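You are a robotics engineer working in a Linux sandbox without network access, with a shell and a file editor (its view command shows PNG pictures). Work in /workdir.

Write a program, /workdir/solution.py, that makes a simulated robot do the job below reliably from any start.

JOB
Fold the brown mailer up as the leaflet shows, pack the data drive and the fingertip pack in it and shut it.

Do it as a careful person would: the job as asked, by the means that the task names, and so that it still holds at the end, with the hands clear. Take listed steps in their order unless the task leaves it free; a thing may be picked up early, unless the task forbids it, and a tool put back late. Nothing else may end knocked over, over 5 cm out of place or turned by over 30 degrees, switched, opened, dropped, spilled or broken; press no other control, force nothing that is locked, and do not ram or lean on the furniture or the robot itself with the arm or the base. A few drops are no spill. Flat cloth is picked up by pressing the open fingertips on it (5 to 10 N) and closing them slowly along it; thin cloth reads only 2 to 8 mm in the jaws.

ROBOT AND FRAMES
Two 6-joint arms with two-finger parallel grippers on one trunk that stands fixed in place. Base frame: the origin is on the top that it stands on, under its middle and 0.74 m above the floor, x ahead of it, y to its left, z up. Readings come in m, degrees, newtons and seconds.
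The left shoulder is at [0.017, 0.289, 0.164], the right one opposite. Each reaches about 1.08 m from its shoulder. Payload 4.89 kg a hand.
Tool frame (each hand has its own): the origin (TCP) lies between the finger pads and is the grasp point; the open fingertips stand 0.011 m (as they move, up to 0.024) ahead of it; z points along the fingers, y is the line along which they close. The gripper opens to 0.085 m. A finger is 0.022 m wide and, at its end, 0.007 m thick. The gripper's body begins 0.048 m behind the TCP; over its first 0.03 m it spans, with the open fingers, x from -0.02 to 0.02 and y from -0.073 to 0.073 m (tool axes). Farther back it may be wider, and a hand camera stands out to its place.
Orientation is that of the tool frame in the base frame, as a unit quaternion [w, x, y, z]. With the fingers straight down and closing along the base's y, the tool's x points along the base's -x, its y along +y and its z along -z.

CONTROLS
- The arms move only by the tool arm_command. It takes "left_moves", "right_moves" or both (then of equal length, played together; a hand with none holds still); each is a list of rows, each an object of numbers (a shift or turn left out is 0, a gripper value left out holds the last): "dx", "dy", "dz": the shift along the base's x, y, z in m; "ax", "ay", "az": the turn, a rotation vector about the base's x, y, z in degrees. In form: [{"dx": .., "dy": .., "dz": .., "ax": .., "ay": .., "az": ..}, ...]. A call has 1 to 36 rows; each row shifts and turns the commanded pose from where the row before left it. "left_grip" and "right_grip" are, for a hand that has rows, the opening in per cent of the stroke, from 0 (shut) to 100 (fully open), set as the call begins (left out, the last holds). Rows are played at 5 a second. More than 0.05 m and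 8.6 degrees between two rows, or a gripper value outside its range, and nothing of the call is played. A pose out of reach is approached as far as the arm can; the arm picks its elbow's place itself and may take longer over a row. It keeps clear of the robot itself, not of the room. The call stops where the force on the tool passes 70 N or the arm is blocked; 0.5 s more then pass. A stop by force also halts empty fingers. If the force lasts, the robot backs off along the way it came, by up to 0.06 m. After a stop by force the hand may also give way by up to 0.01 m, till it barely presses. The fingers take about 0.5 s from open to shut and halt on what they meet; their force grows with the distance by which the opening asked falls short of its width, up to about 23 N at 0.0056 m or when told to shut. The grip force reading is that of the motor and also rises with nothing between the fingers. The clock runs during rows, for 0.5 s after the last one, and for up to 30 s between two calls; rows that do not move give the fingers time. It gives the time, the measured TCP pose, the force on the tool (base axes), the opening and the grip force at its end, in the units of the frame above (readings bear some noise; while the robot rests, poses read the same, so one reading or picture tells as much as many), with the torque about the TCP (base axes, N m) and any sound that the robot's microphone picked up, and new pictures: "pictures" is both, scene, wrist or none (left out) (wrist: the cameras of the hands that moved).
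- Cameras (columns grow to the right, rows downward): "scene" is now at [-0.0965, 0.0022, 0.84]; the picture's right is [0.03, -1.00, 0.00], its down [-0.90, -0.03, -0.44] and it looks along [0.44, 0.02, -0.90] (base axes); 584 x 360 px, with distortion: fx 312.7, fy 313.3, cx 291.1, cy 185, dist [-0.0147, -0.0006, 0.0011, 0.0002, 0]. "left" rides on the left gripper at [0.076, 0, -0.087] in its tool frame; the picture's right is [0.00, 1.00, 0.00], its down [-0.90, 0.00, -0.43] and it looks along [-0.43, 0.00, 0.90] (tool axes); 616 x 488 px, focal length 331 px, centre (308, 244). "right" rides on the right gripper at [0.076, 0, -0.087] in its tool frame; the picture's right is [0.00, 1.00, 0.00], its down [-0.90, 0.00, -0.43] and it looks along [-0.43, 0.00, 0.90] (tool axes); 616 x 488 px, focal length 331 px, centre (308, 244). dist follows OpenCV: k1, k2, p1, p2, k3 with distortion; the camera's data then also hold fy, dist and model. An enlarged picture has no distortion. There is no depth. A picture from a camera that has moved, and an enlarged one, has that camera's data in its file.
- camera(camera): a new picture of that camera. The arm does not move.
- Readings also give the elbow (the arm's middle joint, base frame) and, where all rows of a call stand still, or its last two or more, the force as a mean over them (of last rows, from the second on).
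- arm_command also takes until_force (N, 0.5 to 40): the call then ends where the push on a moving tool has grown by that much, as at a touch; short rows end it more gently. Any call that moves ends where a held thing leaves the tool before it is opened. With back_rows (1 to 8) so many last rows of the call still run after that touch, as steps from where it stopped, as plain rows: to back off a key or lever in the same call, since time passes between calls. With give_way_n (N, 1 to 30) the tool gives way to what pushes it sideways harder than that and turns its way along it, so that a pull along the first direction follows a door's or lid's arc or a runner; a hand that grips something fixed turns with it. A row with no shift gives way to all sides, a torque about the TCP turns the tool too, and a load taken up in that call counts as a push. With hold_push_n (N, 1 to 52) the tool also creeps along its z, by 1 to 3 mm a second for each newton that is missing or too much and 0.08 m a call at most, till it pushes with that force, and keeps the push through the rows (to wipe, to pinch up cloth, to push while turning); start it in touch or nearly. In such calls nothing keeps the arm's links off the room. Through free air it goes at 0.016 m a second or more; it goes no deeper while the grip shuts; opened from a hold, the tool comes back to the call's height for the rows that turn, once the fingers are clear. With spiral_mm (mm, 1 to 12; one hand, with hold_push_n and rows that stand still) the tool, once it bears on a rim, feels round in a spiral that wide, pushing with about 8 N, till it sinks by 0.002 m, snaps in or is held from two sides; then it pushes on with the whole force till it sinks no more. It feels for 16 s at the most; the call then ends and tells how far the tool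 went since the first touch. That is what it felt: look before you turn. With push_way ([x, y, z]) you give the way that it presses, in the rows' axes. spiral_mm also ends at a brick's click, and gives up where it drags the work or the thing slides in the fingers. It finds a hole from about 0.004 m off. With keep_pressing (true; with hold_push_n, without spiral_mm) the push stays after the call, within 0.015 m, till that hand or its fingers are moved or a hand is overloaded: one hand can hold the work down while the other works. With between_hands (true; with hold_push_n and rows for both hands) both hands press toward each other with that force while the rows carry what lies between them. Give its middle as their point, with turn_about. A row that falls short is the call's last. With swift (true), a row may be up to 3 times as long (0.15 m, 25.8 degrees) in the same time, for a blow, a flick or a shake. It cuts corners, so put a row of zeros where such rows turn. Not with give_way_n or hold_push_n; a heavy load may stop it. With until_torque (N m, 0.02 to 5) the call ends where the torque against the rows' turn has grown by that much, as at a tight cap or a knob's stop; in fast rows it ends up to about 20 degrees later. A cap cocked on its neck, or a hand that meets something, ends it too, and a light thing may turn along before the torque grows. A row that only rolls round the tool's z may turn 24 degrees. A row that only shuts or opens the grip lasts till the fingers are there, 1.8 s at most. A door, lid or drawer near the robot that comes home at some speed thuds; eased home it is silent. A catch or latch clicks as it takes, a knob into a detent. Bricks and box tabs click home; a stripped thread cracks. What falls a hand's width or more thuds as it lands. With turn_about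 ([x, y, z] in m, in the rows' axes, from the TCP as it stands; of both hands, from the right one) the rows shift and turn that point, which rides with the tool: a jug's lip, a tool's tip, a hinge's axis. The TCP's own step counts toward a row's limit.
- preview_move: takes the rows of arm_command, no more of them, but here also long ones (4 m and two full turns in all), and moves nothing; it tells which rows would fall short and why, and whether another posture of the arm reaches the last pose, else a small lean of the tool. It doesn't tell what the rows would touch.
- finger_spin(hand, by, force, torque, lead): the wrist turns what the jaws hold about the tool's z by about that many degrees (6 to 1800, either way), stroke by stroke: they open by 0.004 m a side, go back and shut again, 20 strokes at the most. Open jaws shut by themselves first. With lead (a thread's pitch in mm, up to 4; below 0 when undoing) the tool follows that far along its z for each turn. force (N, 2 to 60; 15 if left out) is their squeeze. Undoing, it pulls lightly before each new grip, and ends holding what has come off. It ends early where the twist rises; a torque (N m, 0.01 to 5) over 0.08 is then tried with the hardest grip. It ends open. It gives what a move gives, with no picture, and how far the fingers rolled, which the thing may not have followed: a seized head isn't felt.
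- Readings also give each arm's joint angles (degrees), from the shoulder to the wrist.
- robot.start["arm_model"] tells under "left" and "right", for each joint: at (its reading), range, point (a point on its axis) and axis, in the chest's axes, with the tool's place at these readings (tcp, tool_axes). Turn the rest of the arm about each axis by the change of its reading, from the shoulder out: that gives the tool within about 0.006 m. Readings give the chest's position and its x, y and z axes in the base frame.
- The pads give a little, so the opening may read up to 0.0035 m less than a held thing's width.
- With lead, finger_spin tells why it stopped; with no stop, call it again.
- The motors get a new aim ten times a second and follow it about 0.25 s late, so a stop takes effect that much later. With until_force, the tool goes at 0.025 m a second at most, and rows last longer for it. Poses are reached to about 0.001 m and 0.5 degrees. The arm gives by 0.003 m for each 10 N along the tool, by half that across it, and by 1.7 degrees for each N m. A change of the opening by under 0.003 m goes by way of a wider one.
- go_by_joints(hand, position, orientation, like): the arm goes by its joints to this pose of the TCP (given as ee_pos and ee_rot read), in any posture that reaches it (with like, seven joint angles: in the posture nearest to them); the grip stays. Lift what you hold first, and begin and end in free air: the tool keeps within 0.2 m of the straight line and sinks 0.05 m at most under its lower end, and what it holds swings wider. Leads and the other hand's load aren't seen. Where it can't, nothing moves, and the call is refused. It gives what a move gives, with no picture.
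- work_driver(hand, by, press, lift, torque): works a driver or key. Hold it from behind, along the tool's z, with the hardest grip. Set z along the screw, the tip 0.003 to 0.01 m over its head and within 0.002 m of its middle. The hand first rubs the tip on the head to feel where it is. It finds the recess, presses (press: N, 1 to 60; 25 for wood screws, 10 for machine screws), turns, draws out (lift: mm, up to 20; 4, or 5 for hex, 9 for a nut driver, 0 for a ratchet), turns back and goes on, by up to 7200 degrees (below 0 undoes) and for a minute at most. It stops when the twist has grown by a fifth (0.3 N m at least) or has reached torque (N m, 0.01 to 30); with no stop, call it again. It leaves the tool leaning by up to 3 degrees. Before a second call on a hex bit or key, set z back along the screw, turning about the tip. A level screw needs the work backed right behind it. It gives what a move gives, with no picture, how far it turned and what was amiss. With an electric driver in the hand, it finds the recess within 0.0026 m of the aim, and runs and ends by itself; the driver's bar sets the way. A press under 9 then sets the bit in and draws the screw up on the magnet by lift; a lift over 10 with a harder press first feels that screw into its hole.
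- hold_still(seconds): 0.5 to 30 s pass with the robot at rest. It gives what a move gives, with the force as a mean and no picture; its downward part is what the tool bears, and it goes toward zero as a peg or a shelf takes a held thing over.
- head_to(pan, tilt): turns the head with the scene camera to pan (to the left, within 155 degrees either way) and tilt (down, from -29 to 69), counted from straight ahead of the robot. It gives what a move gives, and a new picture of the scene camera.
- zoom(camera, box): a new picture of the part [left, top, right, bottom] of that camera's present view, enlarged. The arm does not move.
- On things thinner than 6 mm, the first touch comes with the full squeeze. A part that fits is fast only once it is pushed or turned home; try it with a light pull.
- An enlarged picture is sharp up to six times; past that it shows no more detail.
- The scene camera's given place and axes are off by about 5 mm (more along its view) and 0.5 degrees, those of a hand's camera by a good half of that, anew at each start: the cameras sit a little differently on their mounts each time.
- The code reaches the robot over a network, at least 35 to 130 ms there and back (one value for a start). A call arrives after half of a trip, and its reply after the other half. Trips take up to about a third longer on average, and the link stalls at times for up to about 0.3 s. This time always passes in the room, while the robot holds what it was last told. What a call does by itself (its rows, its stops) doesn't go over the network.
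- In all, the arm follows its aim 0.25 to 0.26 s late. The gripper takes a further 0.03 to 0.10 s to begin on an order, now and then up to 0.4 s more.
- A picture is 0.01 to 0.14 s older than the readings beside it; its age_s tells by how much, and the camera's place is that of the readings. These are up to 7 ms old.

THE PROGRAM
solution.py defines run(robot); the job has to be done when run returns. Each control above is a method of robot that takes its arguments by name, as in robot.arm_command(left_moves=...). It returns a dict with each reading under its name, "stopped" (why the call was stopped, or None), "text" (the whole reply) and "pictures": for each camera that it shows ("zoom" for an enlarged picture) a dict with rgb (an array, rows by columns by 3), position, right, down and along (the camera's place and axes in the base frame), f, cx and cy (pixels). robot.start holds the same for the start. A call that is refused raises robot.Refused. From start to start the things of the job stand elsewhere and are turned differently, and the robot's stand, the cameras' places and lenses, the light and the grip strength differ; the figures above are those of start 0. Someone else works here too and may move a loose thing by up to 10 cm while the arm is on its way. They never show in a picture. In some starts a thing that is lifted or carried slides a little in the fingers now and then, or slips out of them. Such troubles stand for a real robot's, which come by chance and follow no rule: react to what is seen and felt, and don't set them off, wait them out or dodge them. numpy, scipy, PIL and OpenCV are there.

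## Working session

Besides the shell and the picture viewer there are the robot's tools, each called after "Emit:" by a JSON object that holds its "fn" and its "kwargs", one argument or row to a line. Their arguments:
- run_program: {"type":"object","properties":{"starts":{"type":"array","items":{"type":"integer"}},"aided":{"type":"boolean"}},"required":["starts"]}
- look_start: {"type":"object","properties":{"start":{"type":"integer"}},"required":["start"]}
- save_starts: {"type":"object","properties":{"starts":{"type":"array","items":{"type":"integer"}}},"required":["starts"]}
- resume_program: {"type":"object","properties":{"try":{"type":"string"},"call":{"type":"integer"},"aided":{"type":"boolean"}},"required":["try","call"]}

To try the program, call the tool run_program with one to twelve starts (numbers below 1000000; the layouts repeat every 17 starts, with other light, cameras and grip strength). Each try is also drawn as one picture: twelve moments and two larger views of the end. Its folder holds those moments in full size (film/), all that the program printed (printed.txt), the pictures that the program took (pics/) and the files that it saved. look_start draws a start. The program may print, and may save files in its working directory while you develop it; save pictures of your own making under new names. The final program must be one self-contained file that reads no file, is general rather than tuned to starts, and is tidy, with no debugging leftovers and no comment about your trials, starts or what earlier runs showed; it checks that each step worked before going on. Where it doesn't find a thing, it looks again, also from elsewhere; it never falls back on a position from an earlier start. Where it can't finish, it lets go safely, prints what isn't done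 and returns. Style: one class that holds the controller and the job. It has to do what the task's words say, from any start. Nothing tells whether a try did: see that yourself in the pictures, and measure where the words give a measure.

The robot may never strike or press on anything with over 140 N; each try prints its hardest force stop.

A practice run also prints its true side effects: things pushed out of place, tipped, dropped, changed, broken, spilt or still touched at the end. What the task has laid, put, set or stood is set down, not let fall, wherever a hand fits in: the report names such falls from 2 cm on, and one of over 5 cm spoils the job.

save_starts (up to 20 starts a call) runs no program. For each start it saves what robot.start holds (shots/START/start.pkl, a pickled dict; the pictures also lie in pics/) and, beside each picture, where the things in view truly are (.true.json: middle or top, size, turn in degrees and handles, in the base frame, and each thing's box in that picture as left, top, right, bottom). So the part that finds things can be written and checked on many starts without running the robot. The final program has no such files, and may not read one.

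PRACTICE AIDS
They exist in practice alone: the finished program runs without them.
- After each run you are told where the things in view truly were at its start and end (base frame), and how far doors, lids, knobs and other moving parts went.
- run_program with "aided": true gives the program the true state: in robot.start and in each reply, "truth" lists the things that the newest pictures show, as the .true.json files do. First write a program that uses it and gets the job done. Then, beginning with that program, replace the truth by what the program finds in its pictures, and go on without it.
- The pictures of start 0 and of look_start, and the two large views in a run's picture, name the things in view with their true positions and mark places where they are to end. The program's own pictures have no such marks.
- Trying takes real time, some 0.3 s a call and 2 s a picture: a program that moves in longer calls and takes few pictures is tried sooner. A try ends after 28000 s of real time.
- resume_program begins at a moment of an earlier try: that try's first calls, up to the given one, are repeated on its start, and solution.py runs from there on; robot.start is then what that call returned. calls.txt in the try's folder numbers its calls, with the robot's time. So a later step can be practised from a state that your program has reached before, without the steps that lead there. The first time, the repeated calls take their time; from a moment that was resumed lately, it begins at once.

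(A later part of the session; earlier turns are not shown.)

```bash
cd /workdir; ls; wc -l src/*.py solution.py; cat mk.sh
```

```text
__pycache__
arm.py
dry.py
dry2.py
dry3.py
edge.py
exp.py
exp_full.py
exp_side1.py
fitprev.py
geo.py
last.sh
lg.sh
lib.py
lib_v2.py
mk.sh
mont.py
pics
rect.py
res.sh
runs
shots
sm.py
solution.py
src
src_043
src_045pre
src_048
start0
tmp
   167 src/10_head.py
   260 src/20_pictures.py
   220 src/30_arm.py
   127 src/40_poses.py
   317 src/50_control.py
   579 src/60_job.py
   116 src/dev.py
    28 src/x_lid.py
    25 src/x_roll.py
  1786 solution.py
  3625 total
#!/bin/sh
# mk.sh [final]: builds solution.py from src
cd /workdir
if [ "$1" = final ]; then cat src/[1-6]*.py > solution.py; else cat src/[1-6]*.py src/dev.py $1 > solution.py; fi
python -c "import ast;ast.parse(open('solution.py').read())"
```

Emit:
{"fn": "run_program", "kwargs": {
  "starts": [140,141,142,143,144,145,146,147,148,149]
}}

```text
start 140: the program ran to its end; ended at 878 s after 404 calls; force stops 0; side effects: none; picture: runs/050_start140/film.png
truly, at the start (base frame, m): brown mailer middle [0.297, 0.178, 0.002], turned 60.0 degrees; data drive middle [0.06, -0.16, 0.008], turned 110.0 degrees; brown mailer inside top [0.293, 0.18, 0.003], turned 60.0 degrees; fingertip pack middle [0.237, 0.571, 0.01], turned -157.0 degrees; brown mailer left front ear middle [0.313, 0.012, 0.002], turned to -0.0 degrees (shut 90.0, open 0.0); brown mailer front wall middle [0.381, 0.129, 0.002], turned to 0.0 degrees (shut 90.0, open 0.0); brown mailer left outer wall middle [0.227, 0.056, 0.002], turned to 0.0 degrees (shut 90.0, open 0.0); brown mailer left wall top middle [0.209, 0.026, 0.002], turned to 0.0 degrees (shut 90.0, open 0.0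); brown mailer left inner wall middle [0.192, -0.004, 0.002], turned to 0.0 degrees (shut 90.0, open 0.0); brown mailer right front ear middle [0.448, 0.246, 0.002], turned to -0.0 degrees (shut 90.0, open 0.0); brown mailer left back ear middle [0.146, 0.109, 0.002], turned to 0.0 degrees (shut 90.0, open 0.0); brown mailer back wall middle [0.212, 0.227, 0.002], turned to -0.0 degrees (shut 90.0, open 0.0); brown mailer right outer wall middle [0.367, 0.299, 0.002], turned to 0.0 degrees (shut 90.0, open 0.0); brown mailer right wall top middle [0.384, 0.329, 0.002], turned to 0.0 degrees (shut 90.0, open 0.0)
truly, at the end (base frame, m): brown mailer middle [0.355, 0.001, 0.002], turned 91.0 degrees; brown mailer left wall top middle [0.358, -0.105, 0.065], turned to 90.0 degrees (shut 90.0, open 0.0); brown mailer right wall top middle [0.352, 0.106, 0.065], turned to 90.6 degrees (shut 90.0, open 0.0); brown mailer left outer wall middle [0.358, -0.108, 0.033], turned to 89.6 degrees (shut 90.0, open 0.0); brown mailer right outer wall middle [0.352, 0.109, 0.033], turned to 89.6 degrees (shut 90.0, open 0.0); brown mailer right lid wing middle [0.353, 0.098, 0.04], turned to 89.6 degrees (shut 90.0, open 0.0); brown mailer left lid wing middle [0.358, -0.095, 0.04], turned to 92.4 degrees (shut 90.0, open 0.0); brown mailer left inner wall middle [0.358, -0.101, 0.034], turned to 89.3 degrees (shut 90.0, open 0.0); brown mailer right inner wall middle [0.352, 0.102, 0.033], turned to 88.7 degrees (shut 90.0, open 0.0); brown mailer lid middle [0.355, 0.001, 0.064], turned to 89.7 degrees (shut 90.0, open 0.0); brown mailer tuck flap middle [0.419, 0.002, 0.034], turned to 89.9 degrees (shut 90.0, open 0.0); brown mailer front wall middle [0.422, 0.002, 0.033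], turned to 88.7 degrees (shut 90.0, open 0.0); brown mailer back wall middle [0.289, -0.001, 0.033], turned to 91.2 degrees (shut 90.0, open 0.0)
truly, parts that move: brown mailer left front ear turns from 90 (shut) to 0 (open) degrees: -0 at the start, -0.6 to 151 on the way, 89.6 at the end; brown mailer front wall turns from 90 (shut) to 0 (open) degrees: 0 at the start, 0 to 134.9 on the way, 88.7 at the end; brown mailer left outer wall turns from 90 (shut) to 0 (open) degrees: 0 at the start, -0.6 to 90.4 on the way, 89.6 at the end; brown mailer left wall top turns from 90 (shut) to 0 (open) degrees: 0 at the start, 0 to 99 on the way, 90 at the end; brown mailer left inner wall turns from 90 (shut) to 0 (open) degrees: 0 at the start, 0 to 109.4 on the way, 89.3 at the end; brown mailer right front ear turns from 90 (shut) to 0 (open) degrees: -0 at the start, -1.9 to 152.2 on the way, 89.6 at the end; brown mailer left back ear turns from 90 (shut) to 0 (open) degrees: 0 at the start, -35.9 to 149.2 on the way, 89.6 at the end; brown mailer back wall turns from 90 (shut) to 0 (open) degrees: -0 at the start, -0 to 150 on the way, 91.2 at the end

start 141: the program ran to its end; ended at 938 s after 415 calls; force stops 0; side effects: none; picture: runs/050_start141/film.png
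truly, at the start (base frame, m): brown mailer middle [0.227, 0.051, 0.002], turned 108.0 degrees; data drive middle [0.226, -0.377, 0.008], turned 58.0 degrees; brown mailer inside top [0.223, 0.05, 0.003], turned 108.0 degrees; fingertip pack middle [0.207, 0.379, 0.01], turned 145.0 degrees; brown mailer left front ear middle [0.361, -0.048, 0.002], turned to -0.0 degrees (shut 90.0, open 0.0); brown mailer left inner wall middle [0.291, -0.148, 0.002], turned to 0.0 degrees (shut 90.0, open 0.0); brown mailer left wall top middle [0.281, -0.115, 0.002], turned to 0.0 degrees (shut 90.0, open 0.0); brown mailer left outer wall middle [0.27, -0.082, 0.002], turned to 0.0 degrees (shut 90.0, open 0.0); brown mailer front wall middle [0.32, 0.081, 0.002], turned to 0.0 degrees (shut 90.0, open 0.0)
truly, at the end (base frame, m): brown mailer middle [0.305, -0.001, 0.002], turned 140.0 degrees; data drive middle [0.226, -0.377, 0.008], turned 58.0 degrees; brown mailer inside top [0.303, -0.004, 0.003], turned 140.0 degrees; fingertip pack middle [0.207, 0.379, 0.01], turned 145.0 degrees; brown mailer left lid wing middle [0.343, -0.144, 0.13], turned to 1.4 degrees (shut 90.0, open 0.0); brown mailer left wall top middle [0.418, -0.096, 0.055], turned to 41.8 degrees (shut 90.0, open 0.0); brown mailer tuck flap middle [0.241, -0.077, 0.22], turned to -0.0 degrees (shut 90.0, open 0.0); brown mailer left inner wall middle [0.395, -0.076, 0.066], turned to 71.5 degrees (shut 90.0, open 0.0); brown mailer left back ear middle [0.361, -0.103, 0.036], turned to 83.7 degrees (shut 90.0, open 0.0); brown mailer left outer wall middle [0.403, -0.083, 0.026], turned to 51.7 degrees (shut 90.0, open 0.0); brown mailer lid middle [0.25, -0.066, 0.128], turned to 0.1 degrees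 (shut 90.0, open 0.0); brown mailer right front ear middle [0.249, 0.142, 0.031], turned to -0.0 degrees (shut 90.0, open 0.0); brown mailer front wall middle [0.353, 0.055, 0.032], turned to 76.5 degrees (shut 90.0, open 0.0); brown mailer left front ear middle [0.414, -0.035, 0.038], turned to 89.1 degrees (shut 90.0, open 0.0); brown mailer back wall middle [0.259, -0.056, 0.033], turned to 81.4 degrees (shut 90.0, open 0.0); brown mailer right outer wall middle [0.198, 0.089, 0.002], turned to 0.4 degrees (shut 90.0, open 0.0)
truly, parts that move: brown mailer left front ear turns from 90 (shut) to 0 (open) degrees: -0 at the start, -6.7 to 151.9 on the way, 89.1 at the end; brown mailer left inner wall turns from 90 (shut) to 0 (open) degrees: 0 at the start, 0 to 120.3 on the way, 71.5 at the end; brown mailer left wall top turns from 90 (shut) to 0 (open) degrees: 0 at the start, -0.1 to 77.6 on the way, 41.8 at the end; brown mailer left outer wall turns from 90 (shut) to 0 (open) degrees: 0 at the start, -3.6 to 90.4 on the way, 51.7 at the end; brown mailer front wall turns from 90 (shut) to 0 (open) degrees: 0 at the start, -0.1 to 134.2 on the way, 76.5 at the end; brown mailer right front ear turns from 90 (shut) to 0 (open) degrees: -0 at the start, -0 to 0.1 on the way, -0 at the end; brown mailer right outer wall turns from 90 (shut) to 0 (open) degrees: 0 at the start, -1.1 to 1.3 on the way, 0.4 at the end; brown mailer left back ear turns from 90 (shut) to 0 (open) degrees: 0 at the start, -25.7 to 145.6 on the way, 83.7 at the end

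start 142: the program ran to its end; ended at 705 s after 323 calls; force stops 0; side effects: none; picture: runs/050_start142/film.png
truly, at the start (base frame, m): brown mailer middle [0.261, -0.047, 0.002], turned 70.0 degrees; brown mailer inside top [0.258, -0.045, 0.003], turned 70.0 degrees; fingertip pack middle [0.162, 0.283, 0.01], turned -114.0 degrees; brown mailer right front ear middle [0.399, 0.046, 0.002], turned to -0.0 degrees (shut 90.0, open 0.0); brown mailer right inner wall middle [0.334, 0.15, 0.002], turned to 0.0 degrees (shut 90.0, open 0.0); brown mailer right wall top middle [0.322, 0.117, 0.002], turned to 0.0 degrees (shut 90.0, open 0.0); brown mailer right outer wall middle [0.31, 0.085, 0.002], turned to 0.0 degrees (shut 90.0, open 0.0); brown mailer front wall middle [0.353, -0.081, 0.002], turned to 0.0 degrees (shut 90.0, open 0.0); brown mailer right back ear middle [0.217, 0.113, 0.002], turned to 0.0 degrees (shut 90.0, open 0.0)
truly, at the end (base frame, m): brown mailer middle [0.311, 0.002, 0.002], turned 89.0 degrees; brown mailer right wall top middle [0.313, 0.107, 0.065], turned to 87.4 degrees (shut 90.0, open 0.0); brown mailer left wall top middle [0.309, -0.104, 0.064], turned to 92.7 degrees (shut 90.0, open 0.0); brown mailer right outer wall middle [0.313, 0.11, 0.033], turned to 89.6 degrees (shut 90.0, open 0.0); brown mailer left outer wall middle [0.309, -0.107, 0.033], turned to 89.6 degrees (shut 90.0, open 0.0); brown mailer right lid wing middle [0.314, 0.098, 0.04], turned to 91.2 degrees (shut 90.0, open 0.0); brown mailer left lid wing middle [0.31, -0.095, 0.04], turned to 92.2 degrees (shut 90.0, open 0.0); brown mailer right inner wall middle [0.313, 0.103, 0.034], turned to 91.9 degrees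 (shut 90.0, open 0.0); brown mailer left inner wall middle [0.309, -0.1, 0.033], turned to 86.6 degrees (shut 90.0, open 0.0); brown mailer lid middle [0.311, 0.002, 0.063], turned to 89.9 degrees (shut 90.0, open 0.0); brown mailer tuck flap middle [0.375, 0.0, 0.034], turned to 89.7 degrees (shut 90.0, open 0.0); brown mailer front wall middle [0.379, 0.0, 0.033], turned to 88.2 degrees (shut 90.0, open 0.0); brown mailer back wall middle [0.245, 0.003, 0.033], turned to 91.2 degrees (shut 90.0, open 0.0)
truly, parts that move: brown mailer right front ear turns from 90 (shut) to 0 (open) degrees: -0 at the start, -4.5 to 152.1 on the way, 89.6 at the end; brown mailer right inner wall turns from 90 (shut) to 0 (open) degrees: 0 at the start, 0 to 108.5 on the way, 91.9 at the end; brown mailer right wall top turns from 90 (shut) to 0 (open) degrees: 0 at the start, -0.1 to 99.1 on the way, 87.4 at the end; brown mailer right outer wall turns from 90 (shut) to 0 (open) degrees: 0 at the start, -3.3 to 90.4 on the way, 89.6 at the end; brown mailer front wall turns from 90 (shut) to 0 (open) degrees: 0 at the start, -0.1 to 134 on the way, 88.2 at the end; brown mailer right back ear turns from 90 (shut) to 0 (open) degrees: 0 at the start, -27.9 to 146.8 on the way, 89.6 at the end; brown mailer left front ear turns from 90 (shut) to 0 (open) degrees: -0 at the start, -0 to 150.5 on the way, 89.6 at the end; brown mailer left outer wall turns from 90 (shut) to 0 (open) degrees: 0 at the start, -1.1 to 90.4 on the way, 89.6 at the end

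start 143: the program ran to its end; ended at 973 s after 438 calls; force stops 0; side effects: none; picture: runs/050_start143/film.png
truly, at the start (base frame, m): brown mailer middle [0.25, 0.056, 0.002], turned 102.0 degrees; data drive middle [0.082, -0.269, 0.008], turned -84.0 degrees; brown mailer inside top [0.246, 0.055, 0.003], turned 102.0 degrees; fingertip pack middle [0.288, 0.358, 0.01], turned -80.0 degrees; brown mailer left front ear middle [0.373, -0.056, 0.002], turned to -0.0 degrees (shut 90.0, open 0.0); brown mailer right front ear middle [0.317, 0.208, 0.002], turned to -0.0 degrees (shut 90.0, open 0.0); brown mailer front wall middle [0.346, 0.077, 0.002], turned to 0.0 degrees (shut 90.0, open 0.0); brown mailer left inner wall middle [0.294, -0.148, 0.002], turned to 0.0 degrees (shut 90.0, open 0.0); brown mailer left wall top middle [0.286, -0.115, 0.002], turned to 0.0 degrees (shut 90.0, open 0.0); brown mailer left outer wall middle [0.279, -0.081, 0.002], turned to 0.0 degrees (shut 90.0, open 0.0); brown mailer right wall top middle [0.214, 0.227, 0.002], turned to 0.0 degrees (shut 90.0, open 0.0); brown mailer right inner wall middle [0.207, 0.261, 0.002], turned to 0.0 degrees (shut 90.0, open 0.0); brown mailer right outer wall middle [0.221, 0.193, 0.002], turned to 0.0 degrees (shut 90.0, open 0.0)
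truly, at the end (base frame, m): brown mailer middle [0.309, 0.002, 0.002], turned 89.0 degrees; brown mailer right wall top middle [0.311, 0.107, 0.064], turned to 93.5 degrees (shut 90.0, open 0.0); brown mailer left wall top middle [0.308, -0.104, 0.065], turned to 90.3 degrees (shut 90.0, open 0.0); brown mailer right outer wall middle [0.311, 0.11, 0.033], turned to 89.6 degrees (shut 90.0, open 0.0); brown mailer left outer wall middle [0.308, -0.107, 0.033], turned to 89.6 degrees (shut 90.0, open 0.0); brown mailer right lid wing middle [0.312, 0.098, 0.04], turned to 92.4 degrees (shut 90.0, open 0.0); brown mailer right inner wall middle [0.311, 0.103, 0.033], turned to 85.8 degrees (shut 90.0, open 0.0); brown mailer left lid wing middle [0.309, -0.095, 0.04], turned to 91.6 degrees (shut 90.0, open 0.0); brown mailer left inner wall middle [0.308, -0.1, 0.033], turned to 89.1 degrees (shut 90.0, open 0.0); brown mailer lid middle [0.309, 0.002, 0.064], turned to 89.6 degrees (shut 90.0, open 0.0); brown mailer tuck flap middle [0.373, 0.001, 0.035], turned to 90.0 degrees (shut 90.0, open 0.0); brown mailer front wall middle [0.377, 0.001, 0.033], turned to 88.5 degrees (shut 90.0, open 0.0); brown mailer back wall middle [0.243, 0.003, 0.033], turned to 91.2 degrees (shut 90.0, open 0.0)
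truly, parts that move: brown mailer left front ear turns from 90 (shut) to 0 (open) degrees: -0 at the start, -3.4 to 150.6 on the way, 89.6 at the end; brown mailer right front ear turns from 90 (shut) to 0 (open) degrees: -0 at the start, -0.3 to 154.8 on the way, 89.6 at the end; brown mailer front wall turns from 90 (shut) to 0 (open) degrees: 0 at the start, 0 to 134.6 on the way, 88.5 at the end; brown mailer left inner wall turns from 90 (shut) to 0 (open) degrees: 0 at the start, 0 to 109.4 on the way, 89.1 at the end; brown mailer left wall top turns from 90 (shut) to 0 (open) degrees: 0 at the start, 0 to 99.3 on the way, 90.3 at the end; brown mailer left outer wall turns from 90 (shut) to 0 (open) degrees: 0 at the start, -3.4 to 90.4 on the way, 89.6 at the end; brown mailer right wall top turns from 90 (shut) to 0 (open) degrees: 0 at the start, 0 to 99 on the way, 93.5 at the end; brown mailer right inner wall turns from 90 (shut) to 0 (open) degrees: 0 at the start, 0 to 110.3 on the way, 85.8 at the end

start 144: the program ran to its end; ended at 732 s after 346 calls; force stops 0; side effects: none; picture: runs/050_start144/film.png
truly, at the start (base frame, m): brown mailer middle [0.213, -0.011, 0.002], turned 72.0 degrees; data drive middle [0.203, -0.366, 0.008], turned -79.0 degrees; brown mailer inside top [0.209, -0.01, 0.003], turned 72.0 degrees; fingertip pack middle [0.166, 0.289, 0.01], turned 148.0 degrees; brown mailer right front ear middle [0.346, 0.088, 0.002], turned to -0.0 degrees (shut 90.0, open 0.0); brown mailer left front ear middle [0.264, -0.169, 0.002], turned to -0.0 degrees (shut 90.0, open 0.0); brown mailer right inner wall middle [0.276, 0.188, 0.002], turned to 0.0 degrees (shut 90.0, open 0.0); brown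 mailer right wall top middle [0.266, 0.155, 0.002], turned to 0.0 degrees (shut 90.0, open 0.0); brown mailer right outer wall middle [0.255, 0.122, 0.002], turned to 0.0 degrees (shut 90.0, open 0.0); brown mailer front wall middle [0.306, -0.041, 0.002], turned to 0.0 degrees (shut 90.0, open 0.0)
truly, at the end (base frame, m): brown mailer middle [0.309, 0.004, 0.002], turned 90.0 degrees; brown mailer right wall top middle [0.31, 0.109, 0.064], turned to 93.4 degrees (shut 90.0, open 0.0); brown mailer left wall top middle [0.309, -0.101, 0.065], turned to 85.0 degrees (shut 90.0, open 0.0); brown mailer right outer wall middle [0.31, 0.113, 0.033], turned to 89.6 degrees (shut 90.0, open 0.0); brown mailer right lid wing middle [0.311, 0.1, 0.039], turned to 93.0 degrees (shut 90.0, open 0.0); brown mailer right inner wall middle [0.31, 0.105, 0.033], turned to 85.9 degrees (shut 90.0, open 0.0); brown mailer left outer wall middle [0.309, -0.105, 0.033], turned to 89.6 degrees (shut 90.0, open 0.0); brown mailer left lid wing middle [0.31, -0.092, 0.039], turned to 92.2 degrees (shut 90.0, open 0.0); brown mailer left inner wall middle [0.309, -0.097, 0.034], turned to 94.3 degrees (shut 90.0, open 0.0); brown mailer lid middle [0.309, 0.004, 0.063], turned to 90.1 degrees (shut 90.0, open 0.0); brown mailer front wall middle [0.376, 0.004, 0.033], turned to 88.6 degrees (shut 90.0, open 0.0); brown mailer tuck flap middle [0.373, 0.004, 0.033], turned to 89.5 degrees (shut 90.0, open 0.0); brown mailer back wall middle [0.243, 0.004, 0.033], turned to 91.2 degrees (shut 90.0, open 0.0)
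truly, parts that move: brown mailer right front ear turns from 90 (shut) to 0 (open) degrees: -0 at the start, -0 to 151.8 on the way, 89.6 at the end; brown mailer left front ear turns from 90 (shut) to 0 (open) degrees: -0 at the start, -3.6 to 151.5 on the way, 89.6 at the end; brown mailer right inner wall turns from 90 (shut) to 0 (open) degrees: 0 at the start, 0 to 109.2 on the way, 85.9 at the end; brown mailer right wall top turns from 90 (shut) to 0 (open) degrees: 0 at the start, 0 to 98.5 on the way, 93.4 at the end; brown mailer right outer wall turns from 90 (shut) to 0 (open) degrees: 0 at the start, 0 to 90.4 on the way, 89.6 at the end; brown mailer front wall turns from 90 (shut) to 0 (open) degrees: 0 at the start, -0.6 to 134.1 on the way, 88.6 at the end; brown mailer left outer wall turns from 90 (shut) to 0 (open) degrees: 0 at the start, -1.6 to 90.4 on the way, 89.6 at the end; brown mailer right back ear turns from 90 (shut) to 0 (open) degrees: 0 at the start, -30.9 to 153 on the way, 89.6 at the end

start 145: the program ran to its end; ended at 752 s after 349 calls; force stops 0; side effects: none; picture: runs/050_start145/film.png
truly, at the start (base frame, m): brown mailer middle [0.278, -0.025, 0.002], turned 79.0 degrees; data drive middle [0.257, -0.428, 0.008], turned -24.0 degrees; brown mailer inside top [0.274, -0.024, 0.003], turned 79.0 degrees; fingertip pack middle [0.127, 0.248, 0.01], turned -178.0 degrees; brown mailer right front ear middle [0.398, 0.09, 0.002], turned to -0.0 degrees (shut 90.0, open 0.0); brown mailer left front ear middle [0.348, -0.175, 0.002], turned to -0.0 degrees (shut 90.0, open 0.0); brown mailer front wall middle [0.374, -0.043, 0.002], turned to 0.0 degrees (shut 90.0, open 0.0); brown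 mailer left inner wall middle [0.239, -0.23, 0.002], turned to 0.0 degrees (shut 90.0, open 0.0); brown mailer left wall top middle [0.245, -0.197, 0.002], turned to 0.0 degrees (shut 90.0, open 0.0); brown mailer right wall top middle [0.31, 0.147, 0.002], turned to 0.0 degrees (shut 90.0, open 0.0); brown mailer left outer wall middle [0.252, -0.162, 0.002], turned to 0.0 degrees (shut 90.0, open 0.0); brown mailer right outer wall middle [0.304, 0.113, 0.002], turned to 0.0 degrees (shut 90.0, open 0.0); brown mailer right inner wall middle [0.316, 0.181, 0.002], turned to 0.0 degrees (shut 90.0, open 0.0)
truly, at the end (base frame, m): brown mailer middle [0.365, -0.006, 0.002], turned 89.0 degrees; brown mailer left wall top middle [0.362, -0.111, 0.065], turned to 89.8 degrees (shut 90.0, open 0.0); brown mailer right wall top middle [0.367, 0.099, 0.064], turned to 93.6 degrees (shut 90.0, open 0.0); brown mailer left outer wall middle [0.362, -0.115, 0.033], turned to 89.6 degrees (shut 90.0, open 0.0); brown mailer left lid wing middle [0.363, -0.102, 0.039], turned to 92.5 degrees (shut 90.0, open 0.0); brown mailer left inner wall middle [0.362, -0.108, 0.034], turned to 89.5 degrees (shut 90.0, open 0.0); brown mailer right outer wall middle [0.367, 0.102, 0.033], turned to 89.6 degrees (shut 90.0, open 0.0); brown mailer right lid wing middle [0.368, 0.09, 0.039], turned to 91.9 degrees (shut 90.0, open 0.0); brown mailer right inner wall middle [0.367, 0.095, 0.033], turned to 85.7 degrees (shut 90.0, open 0.0); brown mailer lid middle [0.364, -0.006, 0.063], turned to 90.1 degrees (shut 90.0, open 0.0); brown mailer tuck flap middle [0.429, -0.008, 0.033], turned to 89.6 degrees (shut 90.0, open 0.0); brown mailer front wall middle [0.432, -0.008, 0.033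], turned to 88.6 degrees (shut 90.0, open 0.0); brown mailer back wall middle [0.299, -0.005, 0.033], turned to 91.2 degrees (shut 90.0, open 0.0)
truly, parts that move: brown mailer right front ear turns from 90 (shut) to 0 (open) degrees: -0 at the start, -1.1 to 153.6 on the way, 89.6 at the end; brown mailer left front ear turns from 90 (shut) to 0 (open) degrees: -0 at the start, -2.1 to 150.8 on the way, 89.6 at the end; brown mailer front wall turns from 90 (shut) to 0 (open) degrees: 0 at the start, 0 to 135.2 on the way, 88.6 at the end; brown mailer left inner wall turns from 90 (shut) to 0 (open) degrees: 0 at the start, 0 to 108.4 on the way, 89.5 at the end; brown mailer left wall top turns from 90 (shut) to 0 (open) degrees: 0 at the start, -0.1 to 98.3 on the way, 89.8 at the end; brown mailer right wall top turns from 90 (shut) to 0 (open) degrees: 0 at the start, 0 to 98.7 on the way, 93.6 at the end; brown mailer left outer wall turns from 90 (shut) to 0 (open) degrees: 0 at the start, -3.3 to 90.4 on the way, 89.6 at the end; brown mailer right outer wall turns from 90 (shut) to 0 (open) degrees: 0 at the start, -1.5 to 90.4 on the way, 89.6 at the end

start 146: the program ran to its end; ended at 745 s after 347 calls; force stops 0; side effects: none; picture: runs/050_start146/film.png
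truly, at the start (base frame, m): brown mailer middle [0.24, -0.012, 0.002], turned 82.0 degrees; data drive middle [0.251, -0.317, 0.008], turned -144.0 degrees; brown mailer inside top [0.236, -0.012, 0.003], turned 82.0 degrees; fingertip pack middle [0.199, 0.273, 0.01], turned -169.0 degrees; brown mailer right front ear middle [0.355, 0.107, 0.002], turned to -0.0 degrees (shut 90.0, open 0.0); brown mailer front wall middle [0.337, -0.026, 0.002], turned to 0.0 degrees (shut 90.0, open 0.0); brown mailer left front ear middle [0.317, -0.16, 0.002], turned to -0.0 degrees (shut 90.0, open 0.0); brown mailer right inner wall middle [0.27, 0.195, 0.002], turned to 0.0 degrees (shut 90.0, open 0.0); brown mailer right wall top middle [0.265, 0.161, 0.002], turned to 0.0 degrees (shut 90.0, open 0.0); brown mailer right outer wall middle [0.26, 0.126, 0.002], turned to 0.0 degrees (shut 90.0, open 0.0)
truly, at the end (base frame, m): brown mailer middle [0.312, 0.001, 0.002], turned 89.0 degrees; brown mailer right wall top middle [0.314, 0.106, 0.064], turned to 93.0 degrees (shut 90.0, open 0.0); brown mailer left wall top middle [0.31, -0.104, 0.064], turned to 93.3 degrees (shut 90.0, open 0.0); brown mailer right outer wall middle [0.314, 0.109, 0.033], turned to 89.6 degrees (shut 90.0, open 0.0); brown mailer right lid wing middle [0.315, 0.097, 0.04], turned to 92.7 degrees (shut 90.0, open 0.0); brown mailer left outer wall middle [0.31, -0.108, 0.033], turned to 89.6 degrees (shut 90.0, open 0.0); brown mailer right inner wall middle [0.314, 0.102, 0.033], turned to 86.4 degrees (shut 90.0, open 0.0); brown mailer left lid wing middle [0.312, -0.095, 0.04], turned to 92.6 degrees (shut 90.0, open 0.0); brown mailer left inner wall middle [0.31, -0.101,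 0.033], turned to 86.0 degrees (shut 90.0, open 0.0); brown mailer lid middle [0.312, 0.001, 0.064], turned to 89.6 degrees (shut 90.0, open 0.0); brown mailer tuck flap middle [0.376, 0.0, 0.034], turned to 90.0 degrees (shut 90.0, open 0.0); brown mailer front wall middle [0.38, 0.0, 0.033], turned to 88.7 degrees (shut 90.0, open 0.0); brown mailer back wall middle [0.246, 0.002, 0.033], turned to 91.2 degrees (shut 90.0, open 0.0)
truly, parts that move: brown mailer right front ear turns from 90 (shut) to 0 (open) degrees: -0 at the start, -5 to 150.3 on the way, 89.6 at the end; brown mailer front wall turns from 90 (shut) to 0 (open) degrees: 0 at the start, 0 to 134.1 on the way, 88.7 at the end; brown mailer left front ear turns from 90 (shut) to 0 (open) degrees: -0 at the start, -0 to 152.2 on the way, 89.6 at the end; brown mailer right inner wall turns from 90 (shut) to 0 (open) degrees: 0 at the start, 0 to 108.9 on the way, 86.4 at the end; brown mailer right wall top turns from 90 (shut) to 0 (open) degrees: 0 at the start, 0 to 98.4 on the way, 93 at the end; brown mailer right outer wall turns from 90 (shut) to 0 (open) degrees: 0 at the start, -2.6 to 90.4 on the way, 89.6 at the end; brown mailer left outer wall turns from 90 (shut) to 0 (open) degrees: 0 at the start, -1 to 90.4 on the way, 89.6 at the end; brown mailer left wall top turns from 90 (shut) to 0 (open) degrees: 0 at the start, 0 to 99 on the way, 93.3 at the end

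start 147: the program ran to its end; ended at 754 s after 348 calls; force stops 0; side effects: none; picture: runs/050_start147/film.png
truly, at the start (base frame, m): brown mailer middle [0.17, -0.001, 0.002], turned 79.0 degrees; data drive middle [0.241, -0.348, 0.008], turned 160.0 degrees; brown mailer inside top [0.166, 0.0, 0.003], turned 79.0 degrees; fingertip pack middle [0.04, 0.245, 0.01], turned 109.0 degrees
truly, at the end (base frame, m): brown mailer middle [0.263, 0.002, 0.002], turned 91.0 degrees; brown mailer right wall top middle [0.261, 0.108, 0.064], turned to 93.3 degrees (shut 90.0, open 0.0); brown mailer left wall top middle [0.265, -0.103, 0.065], turned to 88.9 degrees (shut 90.0, open 0.0); brown mailer right outer wall middle [0.261, 0.111, 0.033], turned to 89.6 degrees (shut 90.0, open 0.0); brown mailer left outer wall middle [0.265, -0.106, 0.033], turned to 89.6 degrees (shut 90.0, open 0.0); brown mailer right lid wing middle [0.262, 0.098, 0.04], turned to 92.4 degrees (shut 90.0, open 0.0); brown mailer right inner wall middle [0.261, 0.104, 0.033], turned to 86.1 degrees (shut 90.0, open 0.0); brown mailer left lid wing middle [0.265, -0.094, 0.04], turned to 92.4 degrees (shut 90.0, open 0.0); brown mailer left inner wall middle [0.265, -0.099, 0.034], turned to 90.4 degrees (shut 90.0, open 0.0); brown mailer front wall middle [0.33, 0.004, 0.033], turned to 88.6 degrees (shut 90.0, open 0.0); brown mailer tuck flap middle [0.327, 0.004, 0.034], turned to 89.7 degrees (shut 90.0, open 0.0); brown mailer lid middle [0.263, 0.002, 0.063], turned to 89.9 degrees (shut 90.0, open 0.0)
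truly, parts that move: brown mailer right front ear turns from 90 (shut) to 0 (open) degrees: -0 at the start, -0.5 to 151.7 on the way, 89.6 at the end; brown mailer left front ear turns from 90 (shut) to 0 (open) degrees: -0 at the start, -3.1 to 150.6 on the way, 89.6 at the end; brown mailer front wall turns from 90 (shut) to 0 (open) degrees: 0 at the start, 0 to 134.8 on the way, 88.6 at the end; brown mailer right wall top turns from 90 (shut) to 0 (open) degrees: 0 at the start, 0 to 98.9 on the way, 93.3 at the end; brown mailer right inner wall turns from 90 (shut) to 0 (open) degrees: 0 at the start, 0 to 108.6 on the way, 86.1 at the end; brown mailer right outer wall turns from 90 (shut) to 0 (open) degrees: 0 at the start, -1.3 to 90.4 on the way, 89.6 at the end; brown mailer left outer wall turns from 90 (shut) to 0 (open) degrees: 0 at the start, -2.2 to 90.4 on the way, 89.6 at the end; brown mailer left wall top turns from 90 (shut) to 0 (open) degrees: 0 at the start, -0.1 to 98.8 on the way, 88.9 at the end

start 148: the program ran to its end; ended at 823 s after 381 calls; force stops 0; side effects: none; picture: runs/050_start148/film.png
truly, at the start (base frame, m): brown mailer middle [0.277, -0.054, 0.002], turned 100.0 degrees; data drive middle [0.153, -0.307, 0.008], turned -16.0 degrees; brown mailer inside top [0.273, -0.055, 0.003], turned 100.0 degrees; fingertip pack middle [0.187, 0.296, 0.01], turned 29.0 degrees; brown mailer right front ear middle [0.348, 0.096, 0.002], turned to -0.0 degrees (shut 90.0, open 0.0); brown mailer front wall middle [0.374, -0.036, 0.002], turned to 0.0 degrees (shut 90.0, open 0.0); brown mailer right outer wall middle [0.252, 0.084, 0.002], turned to 0.0 degrees (shut 90.0, open 0.0); brown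 mailer right wall top middle [0.246, 0.118, 0.002], turned to 0.0 degrees (shut 90.0, open 0.0); brown mailer right inner wall middle [0.24, 0.152, 0.002], turned to 0.0 degrees (shut 90.0, open 0.0)
truly, at the end (base frame, m): brown mailer middle [0.37, -0.001, 0.002], turned 90.0 degrees; brown mailer left wall top middle [0.37, -0.107, 0.064], turned to 92.4 degrees (shut 90.0, open 0.0); brown mailer right wall top middle [0.369, 0.104, 0.065], turned to 89.8 degrees (shut 90.0, open 0.0); brown mailer left outer wall middle [0.37, -0.11, 0.033], turned to 89.6 degrees (shut 90.0, open 0.0); brown mailer left lid wing middle [0.371, -0.097, 0.04], turned to 92.4 degrees (shut 90.0, open 0.0); brown mailer right outer wall middle [0.369, 0.107, 0.033], turned to 89.6 degrees (shut 90.0, open 0.0); brown mailer left inner wall middle [0.37, -0.103, 0.033], turned to 86.9 degrees (shut 90.0, open 0.0); brown mailer right lid wing middle [0.37, 0.094, 0.04], turned to 92.7 degrees (shut 90.0, open 0.0); brown mailer right inner wall middle [0.369, 0.1, 0.034], turned to 89.5 degrees (shut 90.0, open 0.0); brown mailer lid middle [0.37, -0.001, 0.064], turned to 89.5 degrees (shut 90.0, open 0.0); brown mailer tuck flap middle [0.434, -0.001, 0.035], turned to 90.1 degrees (shut 90.0, open 0.0); brown mailer front wall middle [0.437, -0.001, 0.033], turned to 88.5 degrees (shut 90.0, open 0.0); brown mailer back wall middle [0.304, -0.002, 0.033], turned to 91.2 degrees (shut 90.0, open 0.0)
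truly, parts that move: brown mailer right front ear turns from 90 (shut) to 0 (open) degrees: -0 at the start, -5.8 to 148.8 on the way, 89.6 at the end; brown mailer front wall turns from 90 (shut) to 0 (open) degrees: 0 at the start, -0.1 to 134.5 on the way, 88.5 at the end; brown mailer right outer wall turns from 90 (shut) to 0 (open) degrees: 0 at the start, -3.1 to 90.4 on the way, 89.6 at the end; brown mailer right wall top turns from 90 (shut) to 0 (open) degrees: 0 at the start, -0.1 to 98.8 on the way, 89.8 at the end; brown mailer right inner wall turns from 90 (shut) to 0 (open) degrees: 0 at the start, 0 to 108.2 on the way, 89.5 at the end; brown mailer left front ear turns from 90 (shut) to 0 (open) degrees: -0 at the start, -0.1 to 151.4 on the way, 89.6 at the end; brown mailer left outer wall turns from 90 (shut) to 0 (open) degrees: 0 at the start, -0.9 to 90.4 on the way, 89.6 at the end; brown mailer left wall top turns from 90 (shut) to 0 (open) degrees: 0 at the start, 0 to 99 on the way, 92.4 at the end

start 149: the program ran to its end; ended at 795 s after 372 calls; force stops 0; side effects: none; picture: runs/050_start149/film.png
truly, at the start (base frame, m): brown mailer middle [0.251, -0.004, 0.002], turned 70.0 degrees; data drive middle [0.196, -0.36, 0.008], turned -24.0 degrees; brown mailer inside top [0.247, -0.003, 0.003], turned 70.0 degrees; brown mailer front wall middle [0.343, -0.038, 0.002], turned to 0.0 degrees (shut 90.0, open 0.0); brown mailer left front ear middle [0.296, -0.164, 0.002], turned to -0.0 degrees (shut 90.0, open 0.0); brown mailer right front ear middle [0.387, 0.09, 0.002], turned to -0.0 degrees (shut 90.0, open 0.0)
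truly, at the end (base frame, m): brown mailer middle [0.31, 0.001, 0.002], turned 90.0 degrees; brown mailer right wall top middle [0.31, 0.106, 0.064], turned to 94.1 degrees (shut 90.0, open 0.0); brown mailer left wall top middle [0.311, -0.104, 0.064], turned to 91.1 degrees (shut 90.0, open 0.0); brown mailer right outer wall middle [0.31, 0.11, 0.033], turned to 89.6 degrees (shut 90.0, open 0.0); brown mailer left outer wall middle [0.311, -0.107, 0.033], turned to 89.6 degrees (shut 90.0, open 0.0); brown mailer right lid wing middle [0.311, 0.097, 0.04], turned to 94.0 degrees (shut 90.0, open 0.0); brown mailer right inner wall middle [0.31, 0.103, 0.033], turned to 85.3 degrees (shut 90.0, open 0.0); brown mailer left lid wing middle [0.312, -0.095, 0.04], turned to 92.4 degrees (shut 90.0, open 0.0); brown mailer left inner wall middle [0.311, -0.1, 0.033], turned to 88.3 degrees (shut 90.0, open 0.0); brown mailer lid middle [0.31, 0.001, 0.063], turned to 89.9 degrees (shut 90.0, open 0.0); brown mailer tuck flap middle [0.374, 0.001, 0.034], turned to 89.7 degrees (shut 90.0, open 0.0); brown mailer front wall middle [0.377, 0.001, 0.033], turned to 88.7 degrees (shut 90.0, open 0.0); brown mailer back wall middle [0.244, 0.001, 0.033], turned to 91.2 degrees (shut 90.0, open 0.0)
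truly, parts that move: brown mailer front wall turns from 90 (shut) to 0 (open) degrees: 0 at the start, -0.4 to 134 on the way, 88.7 at the end; brown mailer left front ear turns from 90 (shut) to 0 (open) degrees: -0 at the start, -0.1 to 155.1 on the way, 89.6 at the end; brown mailer right front ear turns from 90 (shut) to 0 (open) degrees: -0 at the start, -6.1 to 151.4 on the way, 89.6 at the end; brown mailer right wall top turns from 90 (shut) to 0 (open) degrees: 0 at the start, -0.1 to 99.1 on the way, 94.1 at the end; brown mailer right inner wall turns from 90 (shut) to 0 (open) degrees: 0 at the start, 0 to 108.7 on the way, 85.3 at the end; brown mailer right outer wall turns from 90 (shut) to 0 (open) degrees: 0 at the start, -3.4 to 90.4 on the way, 89.6 at the end; brown mailer right back ear turns from 90 (shut) to 0 (open) degrees: 0 at the start, -32 to 146.3 on the way, 89.6 at the end; brown mailer left outer wall turns from 90 (shut) to 0 (open) degrees: 0 at the start, -0.2 to 90.4 on the way, 89.6 at the end
```

```bash
cd /workdir; cat runs/050_start141/printed.txt | tail -20; wc -l runs/050_start141/log.txt; cut -c1-220 runs/050_start141/log.txt | head -150
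```

```text
81 runs/050_start141/log.txt
#9 11s I survey:1047 data True true [nan nan nan] err [nan nan nan] tilt None z None
#9 11s I survey:1047 fing True true [nan nan nan] err [nan nan nan] tilt None z None
#10 23s survey [226.  52.  18.] err [nan, nan, nan] edge 387.0
#13 23s L fold_end_walls:1330 [226.  52.  18.] moved [ 0. -0.  0.] err [nan nan nan] q0.95 
#13 23s turn -1 [324.  90.  90.] 47 []
#17 33s L turn_blank:1309 [226.  52.  18.] moved [ 0. -0. -0.] err [nan nan nan] q0.88 
#30 59s L fold_end_walls:1337 [321.  90.  89.] moved [-3. -0. -1.] err [nan nan nan] q0.99 
#35 67s L fold_end_walls:1356 [321.  89.  89.] moved [ 1. -0. -0.] err [nan nan nan] q0.85 
#44 103s grip 19.1
#47 115s f overfold_back_wall:1376 l[11. -5.  3.] g3 r[-14.   6.  15.] g0 
#54 134s L fold_end_walls:1367 [303.  47.  82.] moved [-11.  17.  -8.] err [nan nan nan] q0.91 
#57 138s L hold_front_wall:1390 [303.  47.  82.] moved [0. 0. 0.] err [nan nan nan] q0.90 
#61 145s L hold_front_wall:1394 [303.  47.  82.] moved [ 0.  0. -0.] err [nan nan nan] q0.88 
#63 149s L close_side:1498 [304.  -3.  50.] moved [ 0. -3.  0.] err [nan nan nan] q0.65 
#80 199s L close_side:1503 [306.  -2.  51.] moved [2. 1. 0.] err [nan nan nan] q0.88 
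#98 252s roll g81[2. 1. 1.] g56[-0. -0.  3.] g38[ 1. -1.  1.]
#105 263s squeeze calls 7
#108 265s L side_locked:1487 [304.  -3.  50.] moved [-2. -1. -0.] err [nan nan nan] q0.94  O-->51 T-->32 I-->68
While closing the first side wall: the side wall springs open again
#118 289s L close_side:1494 [304.  -3.  51.] moved [ 0. -1.  0.] err [nan nan nan] q0.92 
#121 296s L hold_front_wall:1390 [303.  -3.  51.] moved [-1.  1.  0.] err [nan nan nan] q0.95 
#125 304s L hold_front_wall:1394 [300.  -5.  50.] moved [-3. -2. -0.] err [nan nan nan] q0.70 
#127 310s L close_side:1498 [305.   0.  50.] moved [1. 0. 0.] err [nan nan nan] q0.71 
#130 310s L close_side:1503 [306.   0.  50.] moved [ 1. -0. -0.] err [nan nan nan] q0.73 
#147 359s roll g51[0. 2. 1.] g56[-0.  3.  2.] g38[-0. -1.  1.]
#149 362s f squeeze_side:1460 stopped in row 4 (right hand): the held thing left the tool
#155 370s squeeze calls 8
#158 373s L side_locked:1487 [304.   0.  50.] moved [-2.  0. -0.] err [nan nan nan] q0.94  O-->51 T-->32 I-->68
While closing the first side wall: the side wall springs open again
#168 396s L close_side:1494 [305.  -0.  50.] moved [ 1. -1.  0.] err [nan nan nan] q0.91 
#171 403s L hold_front_wall:1390 [304.   0.  50.] moved [-1.  0. -0.] err [nan nan nan] q0.93 
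#175 411s L hold_front_wall:1394 [303.   0.  50.] moved [-1. -0. -0.] err [nan nan nan] q0.88 
#177 414s L close_side:1498 [304.  -0.  50.] moved [-0. -0. -0.] err [nan nan nan] q0.83 
#180 414s L close_side:1503 [305.  -0.  50.] moved [ 1. -0.  0.] err [nan nan nan] q0.73 
#197 463s f roll_side:1448 stopped in row 4 (right hand): the held thing left the tool
#198 464s roll g51[ 2.  4. -0.] g56[2. 5. 3.] g38[-0.  3.  3.]
#200 467s f squeeze_side:1460 stopped in row 4 (right hand): the held thing left the tool
#206 476s squeeze calls 8
#209 478s L side_locked:1487 [302.   0.  50.] moved [-2.  1. -0.] err [nan nan nan] q0.94  O-->51 T-->32 I-->68
While closing the first side wall: the side wall springs open again
#219 501s L close_side:1494 [303.  -0.  50.] moved [ 1. -1.  0.] err [nan nan nan] q0.91 
#222 508s L hold_front_wall:1390 [302.   0.  50.] moved [-1.  1.  0.] err [nan nan nan] q0.94 
#226 516s L hold_front_wall:1394 [298.  -1.  50.] moved [-4. -1. -0.] err [nan nan nan] q0.80 
#228 520s L close_side:1498 [306.  -0.  50.] moved [ 2. -0. -0.] err [nan nan nan] q0.69 
#231 520s L close_side:1503 [307.  -0.  50.] moved [ 1. -0. -0.] err [nan nan nan] q0.74 
#248 571s f roll_side:1448 stopped in row 5 (right hand): the held thing left the tool
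#249 572s roll g51[2. 4. 1.] g56[1. 5. 4.] g38[1. 2. 2.]
#256 582s squeeze calls 7
#259 585s L side_locked:1487 [305.  -0.  50.] moved [-2.  0. -0.] err [nan nan nan] q0.94  O-->51 T-->32 I-->68
While closing the first side wall: the side wall springs open again
#269 608s L close_side:1494 [305.  -1.  50.] moved [ 0. -1.  0.] err [nan nan nan] q0.91 
#272 616s L hold_front_wall:1390 [304.  -1.  50.] moved [-1.  0.  0.] err [nan nan nan] q0.94 
#276 623s L hold_front_wall:1394 [301.  -2.  50.] moved [-4. -2. -0.] err [nan nan nan] q0.69 
#278 629s L close_side:1498 [303.  -0.  50.] moved [-1. -0. -0.] err [nan nan nan] q0.68 
#281 629s L close_side:1503 [304.  -0.  50.] moved [ 1. -0. -0.] err [nan nan nan] q0.72 
#298 682s roll g51[0. 4. 2.] g56[1. 3. 2.] g38[1. 1. 1.]
#305 692s squeeze calls 7
#308 695s L side_locked:1487 [304.   1.  50.] moved [-0.  1.  0.] err [nan nan nan] q0.94  O-->51 T-->32 I-->68
While closing the first side wall: the side wall springs open again
#318 718s L close_side:1494 [305.  -0.  50.] moved [ 1. -1.  0.] err [nan nan nan] q0.86 
#321 728s L hold_front_wall:1390 [304.   0.  50.] moved [-1.  0. -0.] err [nan nan nan] q0.80 
#325 737s L hold_front_wall:1394 [300.  -0.  50.] moved [-4. -0.  0.] err [nan nan nan] q0.71 
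#327 741s L close_side:1498 [304.   1.  50.] moved [-0.  1.  0.] err [nan nan nan] q0.69 
#330 741s L close_side:1503 [305.   1.  50.] moved [ 1. -0. -0.] err [nan nan nan] q0.72 
#347 792s f roll_side:1448 stopped in row 5 (right hand): the held thing left the tool
#348 793s roll g51[0. 4. 1.] g56[1. 3. 2.] g38[0. 1. 2.]
#355 803s squeeze calls 7
#358 806s L side_locked:1487 [302.   0.  50.] moved [-2. -0. -0.] err [nan nan nan] q0.94  O-->51 T-->32 I-->68
While closing the first side wall: the side wall springs open again
#368 829s L close_side:1494 [303.  -1.  50.] moved [ 1. -1.  0.] err [nan nan nan] q0.91 
#371 836s L hold_front_wall:1390 [302.   0.  50.] moved [-1.  1.  0.] err [nan nan nan] q0.92 
#375 844s L hold_front_wall:1394 [300.  -0.  50.] moved [-2. -1. -0.] err [nan nan nan] q0.68 
#377 850s L close_side:1498 [304.  -1.  50.] moved [-0. -1. -0.] err [nan nan nan] q0.67 
#380 850s L close_side:1503 [305.  -1.  50.] moved [1. 0. 0.] err [nan nan nan] q0.74 
#397 901s f roll_side:1448 stopped in row 5 (right hand): the held thing left the tool
#398 902s roll g51[1. 4. 0.] g57[2. 6. 3.] g39[0. 3. 2.]
#405 912s squeeze calls 7
#408 914s L side_locked:1487 [304.  -0.  50.] moved [-1.  0. -0.] err [nan nan nan] q0.94  O-->51 T-->32 I-->68
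While closing the first side wall: the side wall springs open again
Not done: closing the first side wall, closing the second side wall, packing the data drive, packing the fingertip pack, folding the left wing, folding the right wing, shutting the lid
#415 937s end cpu 137
```

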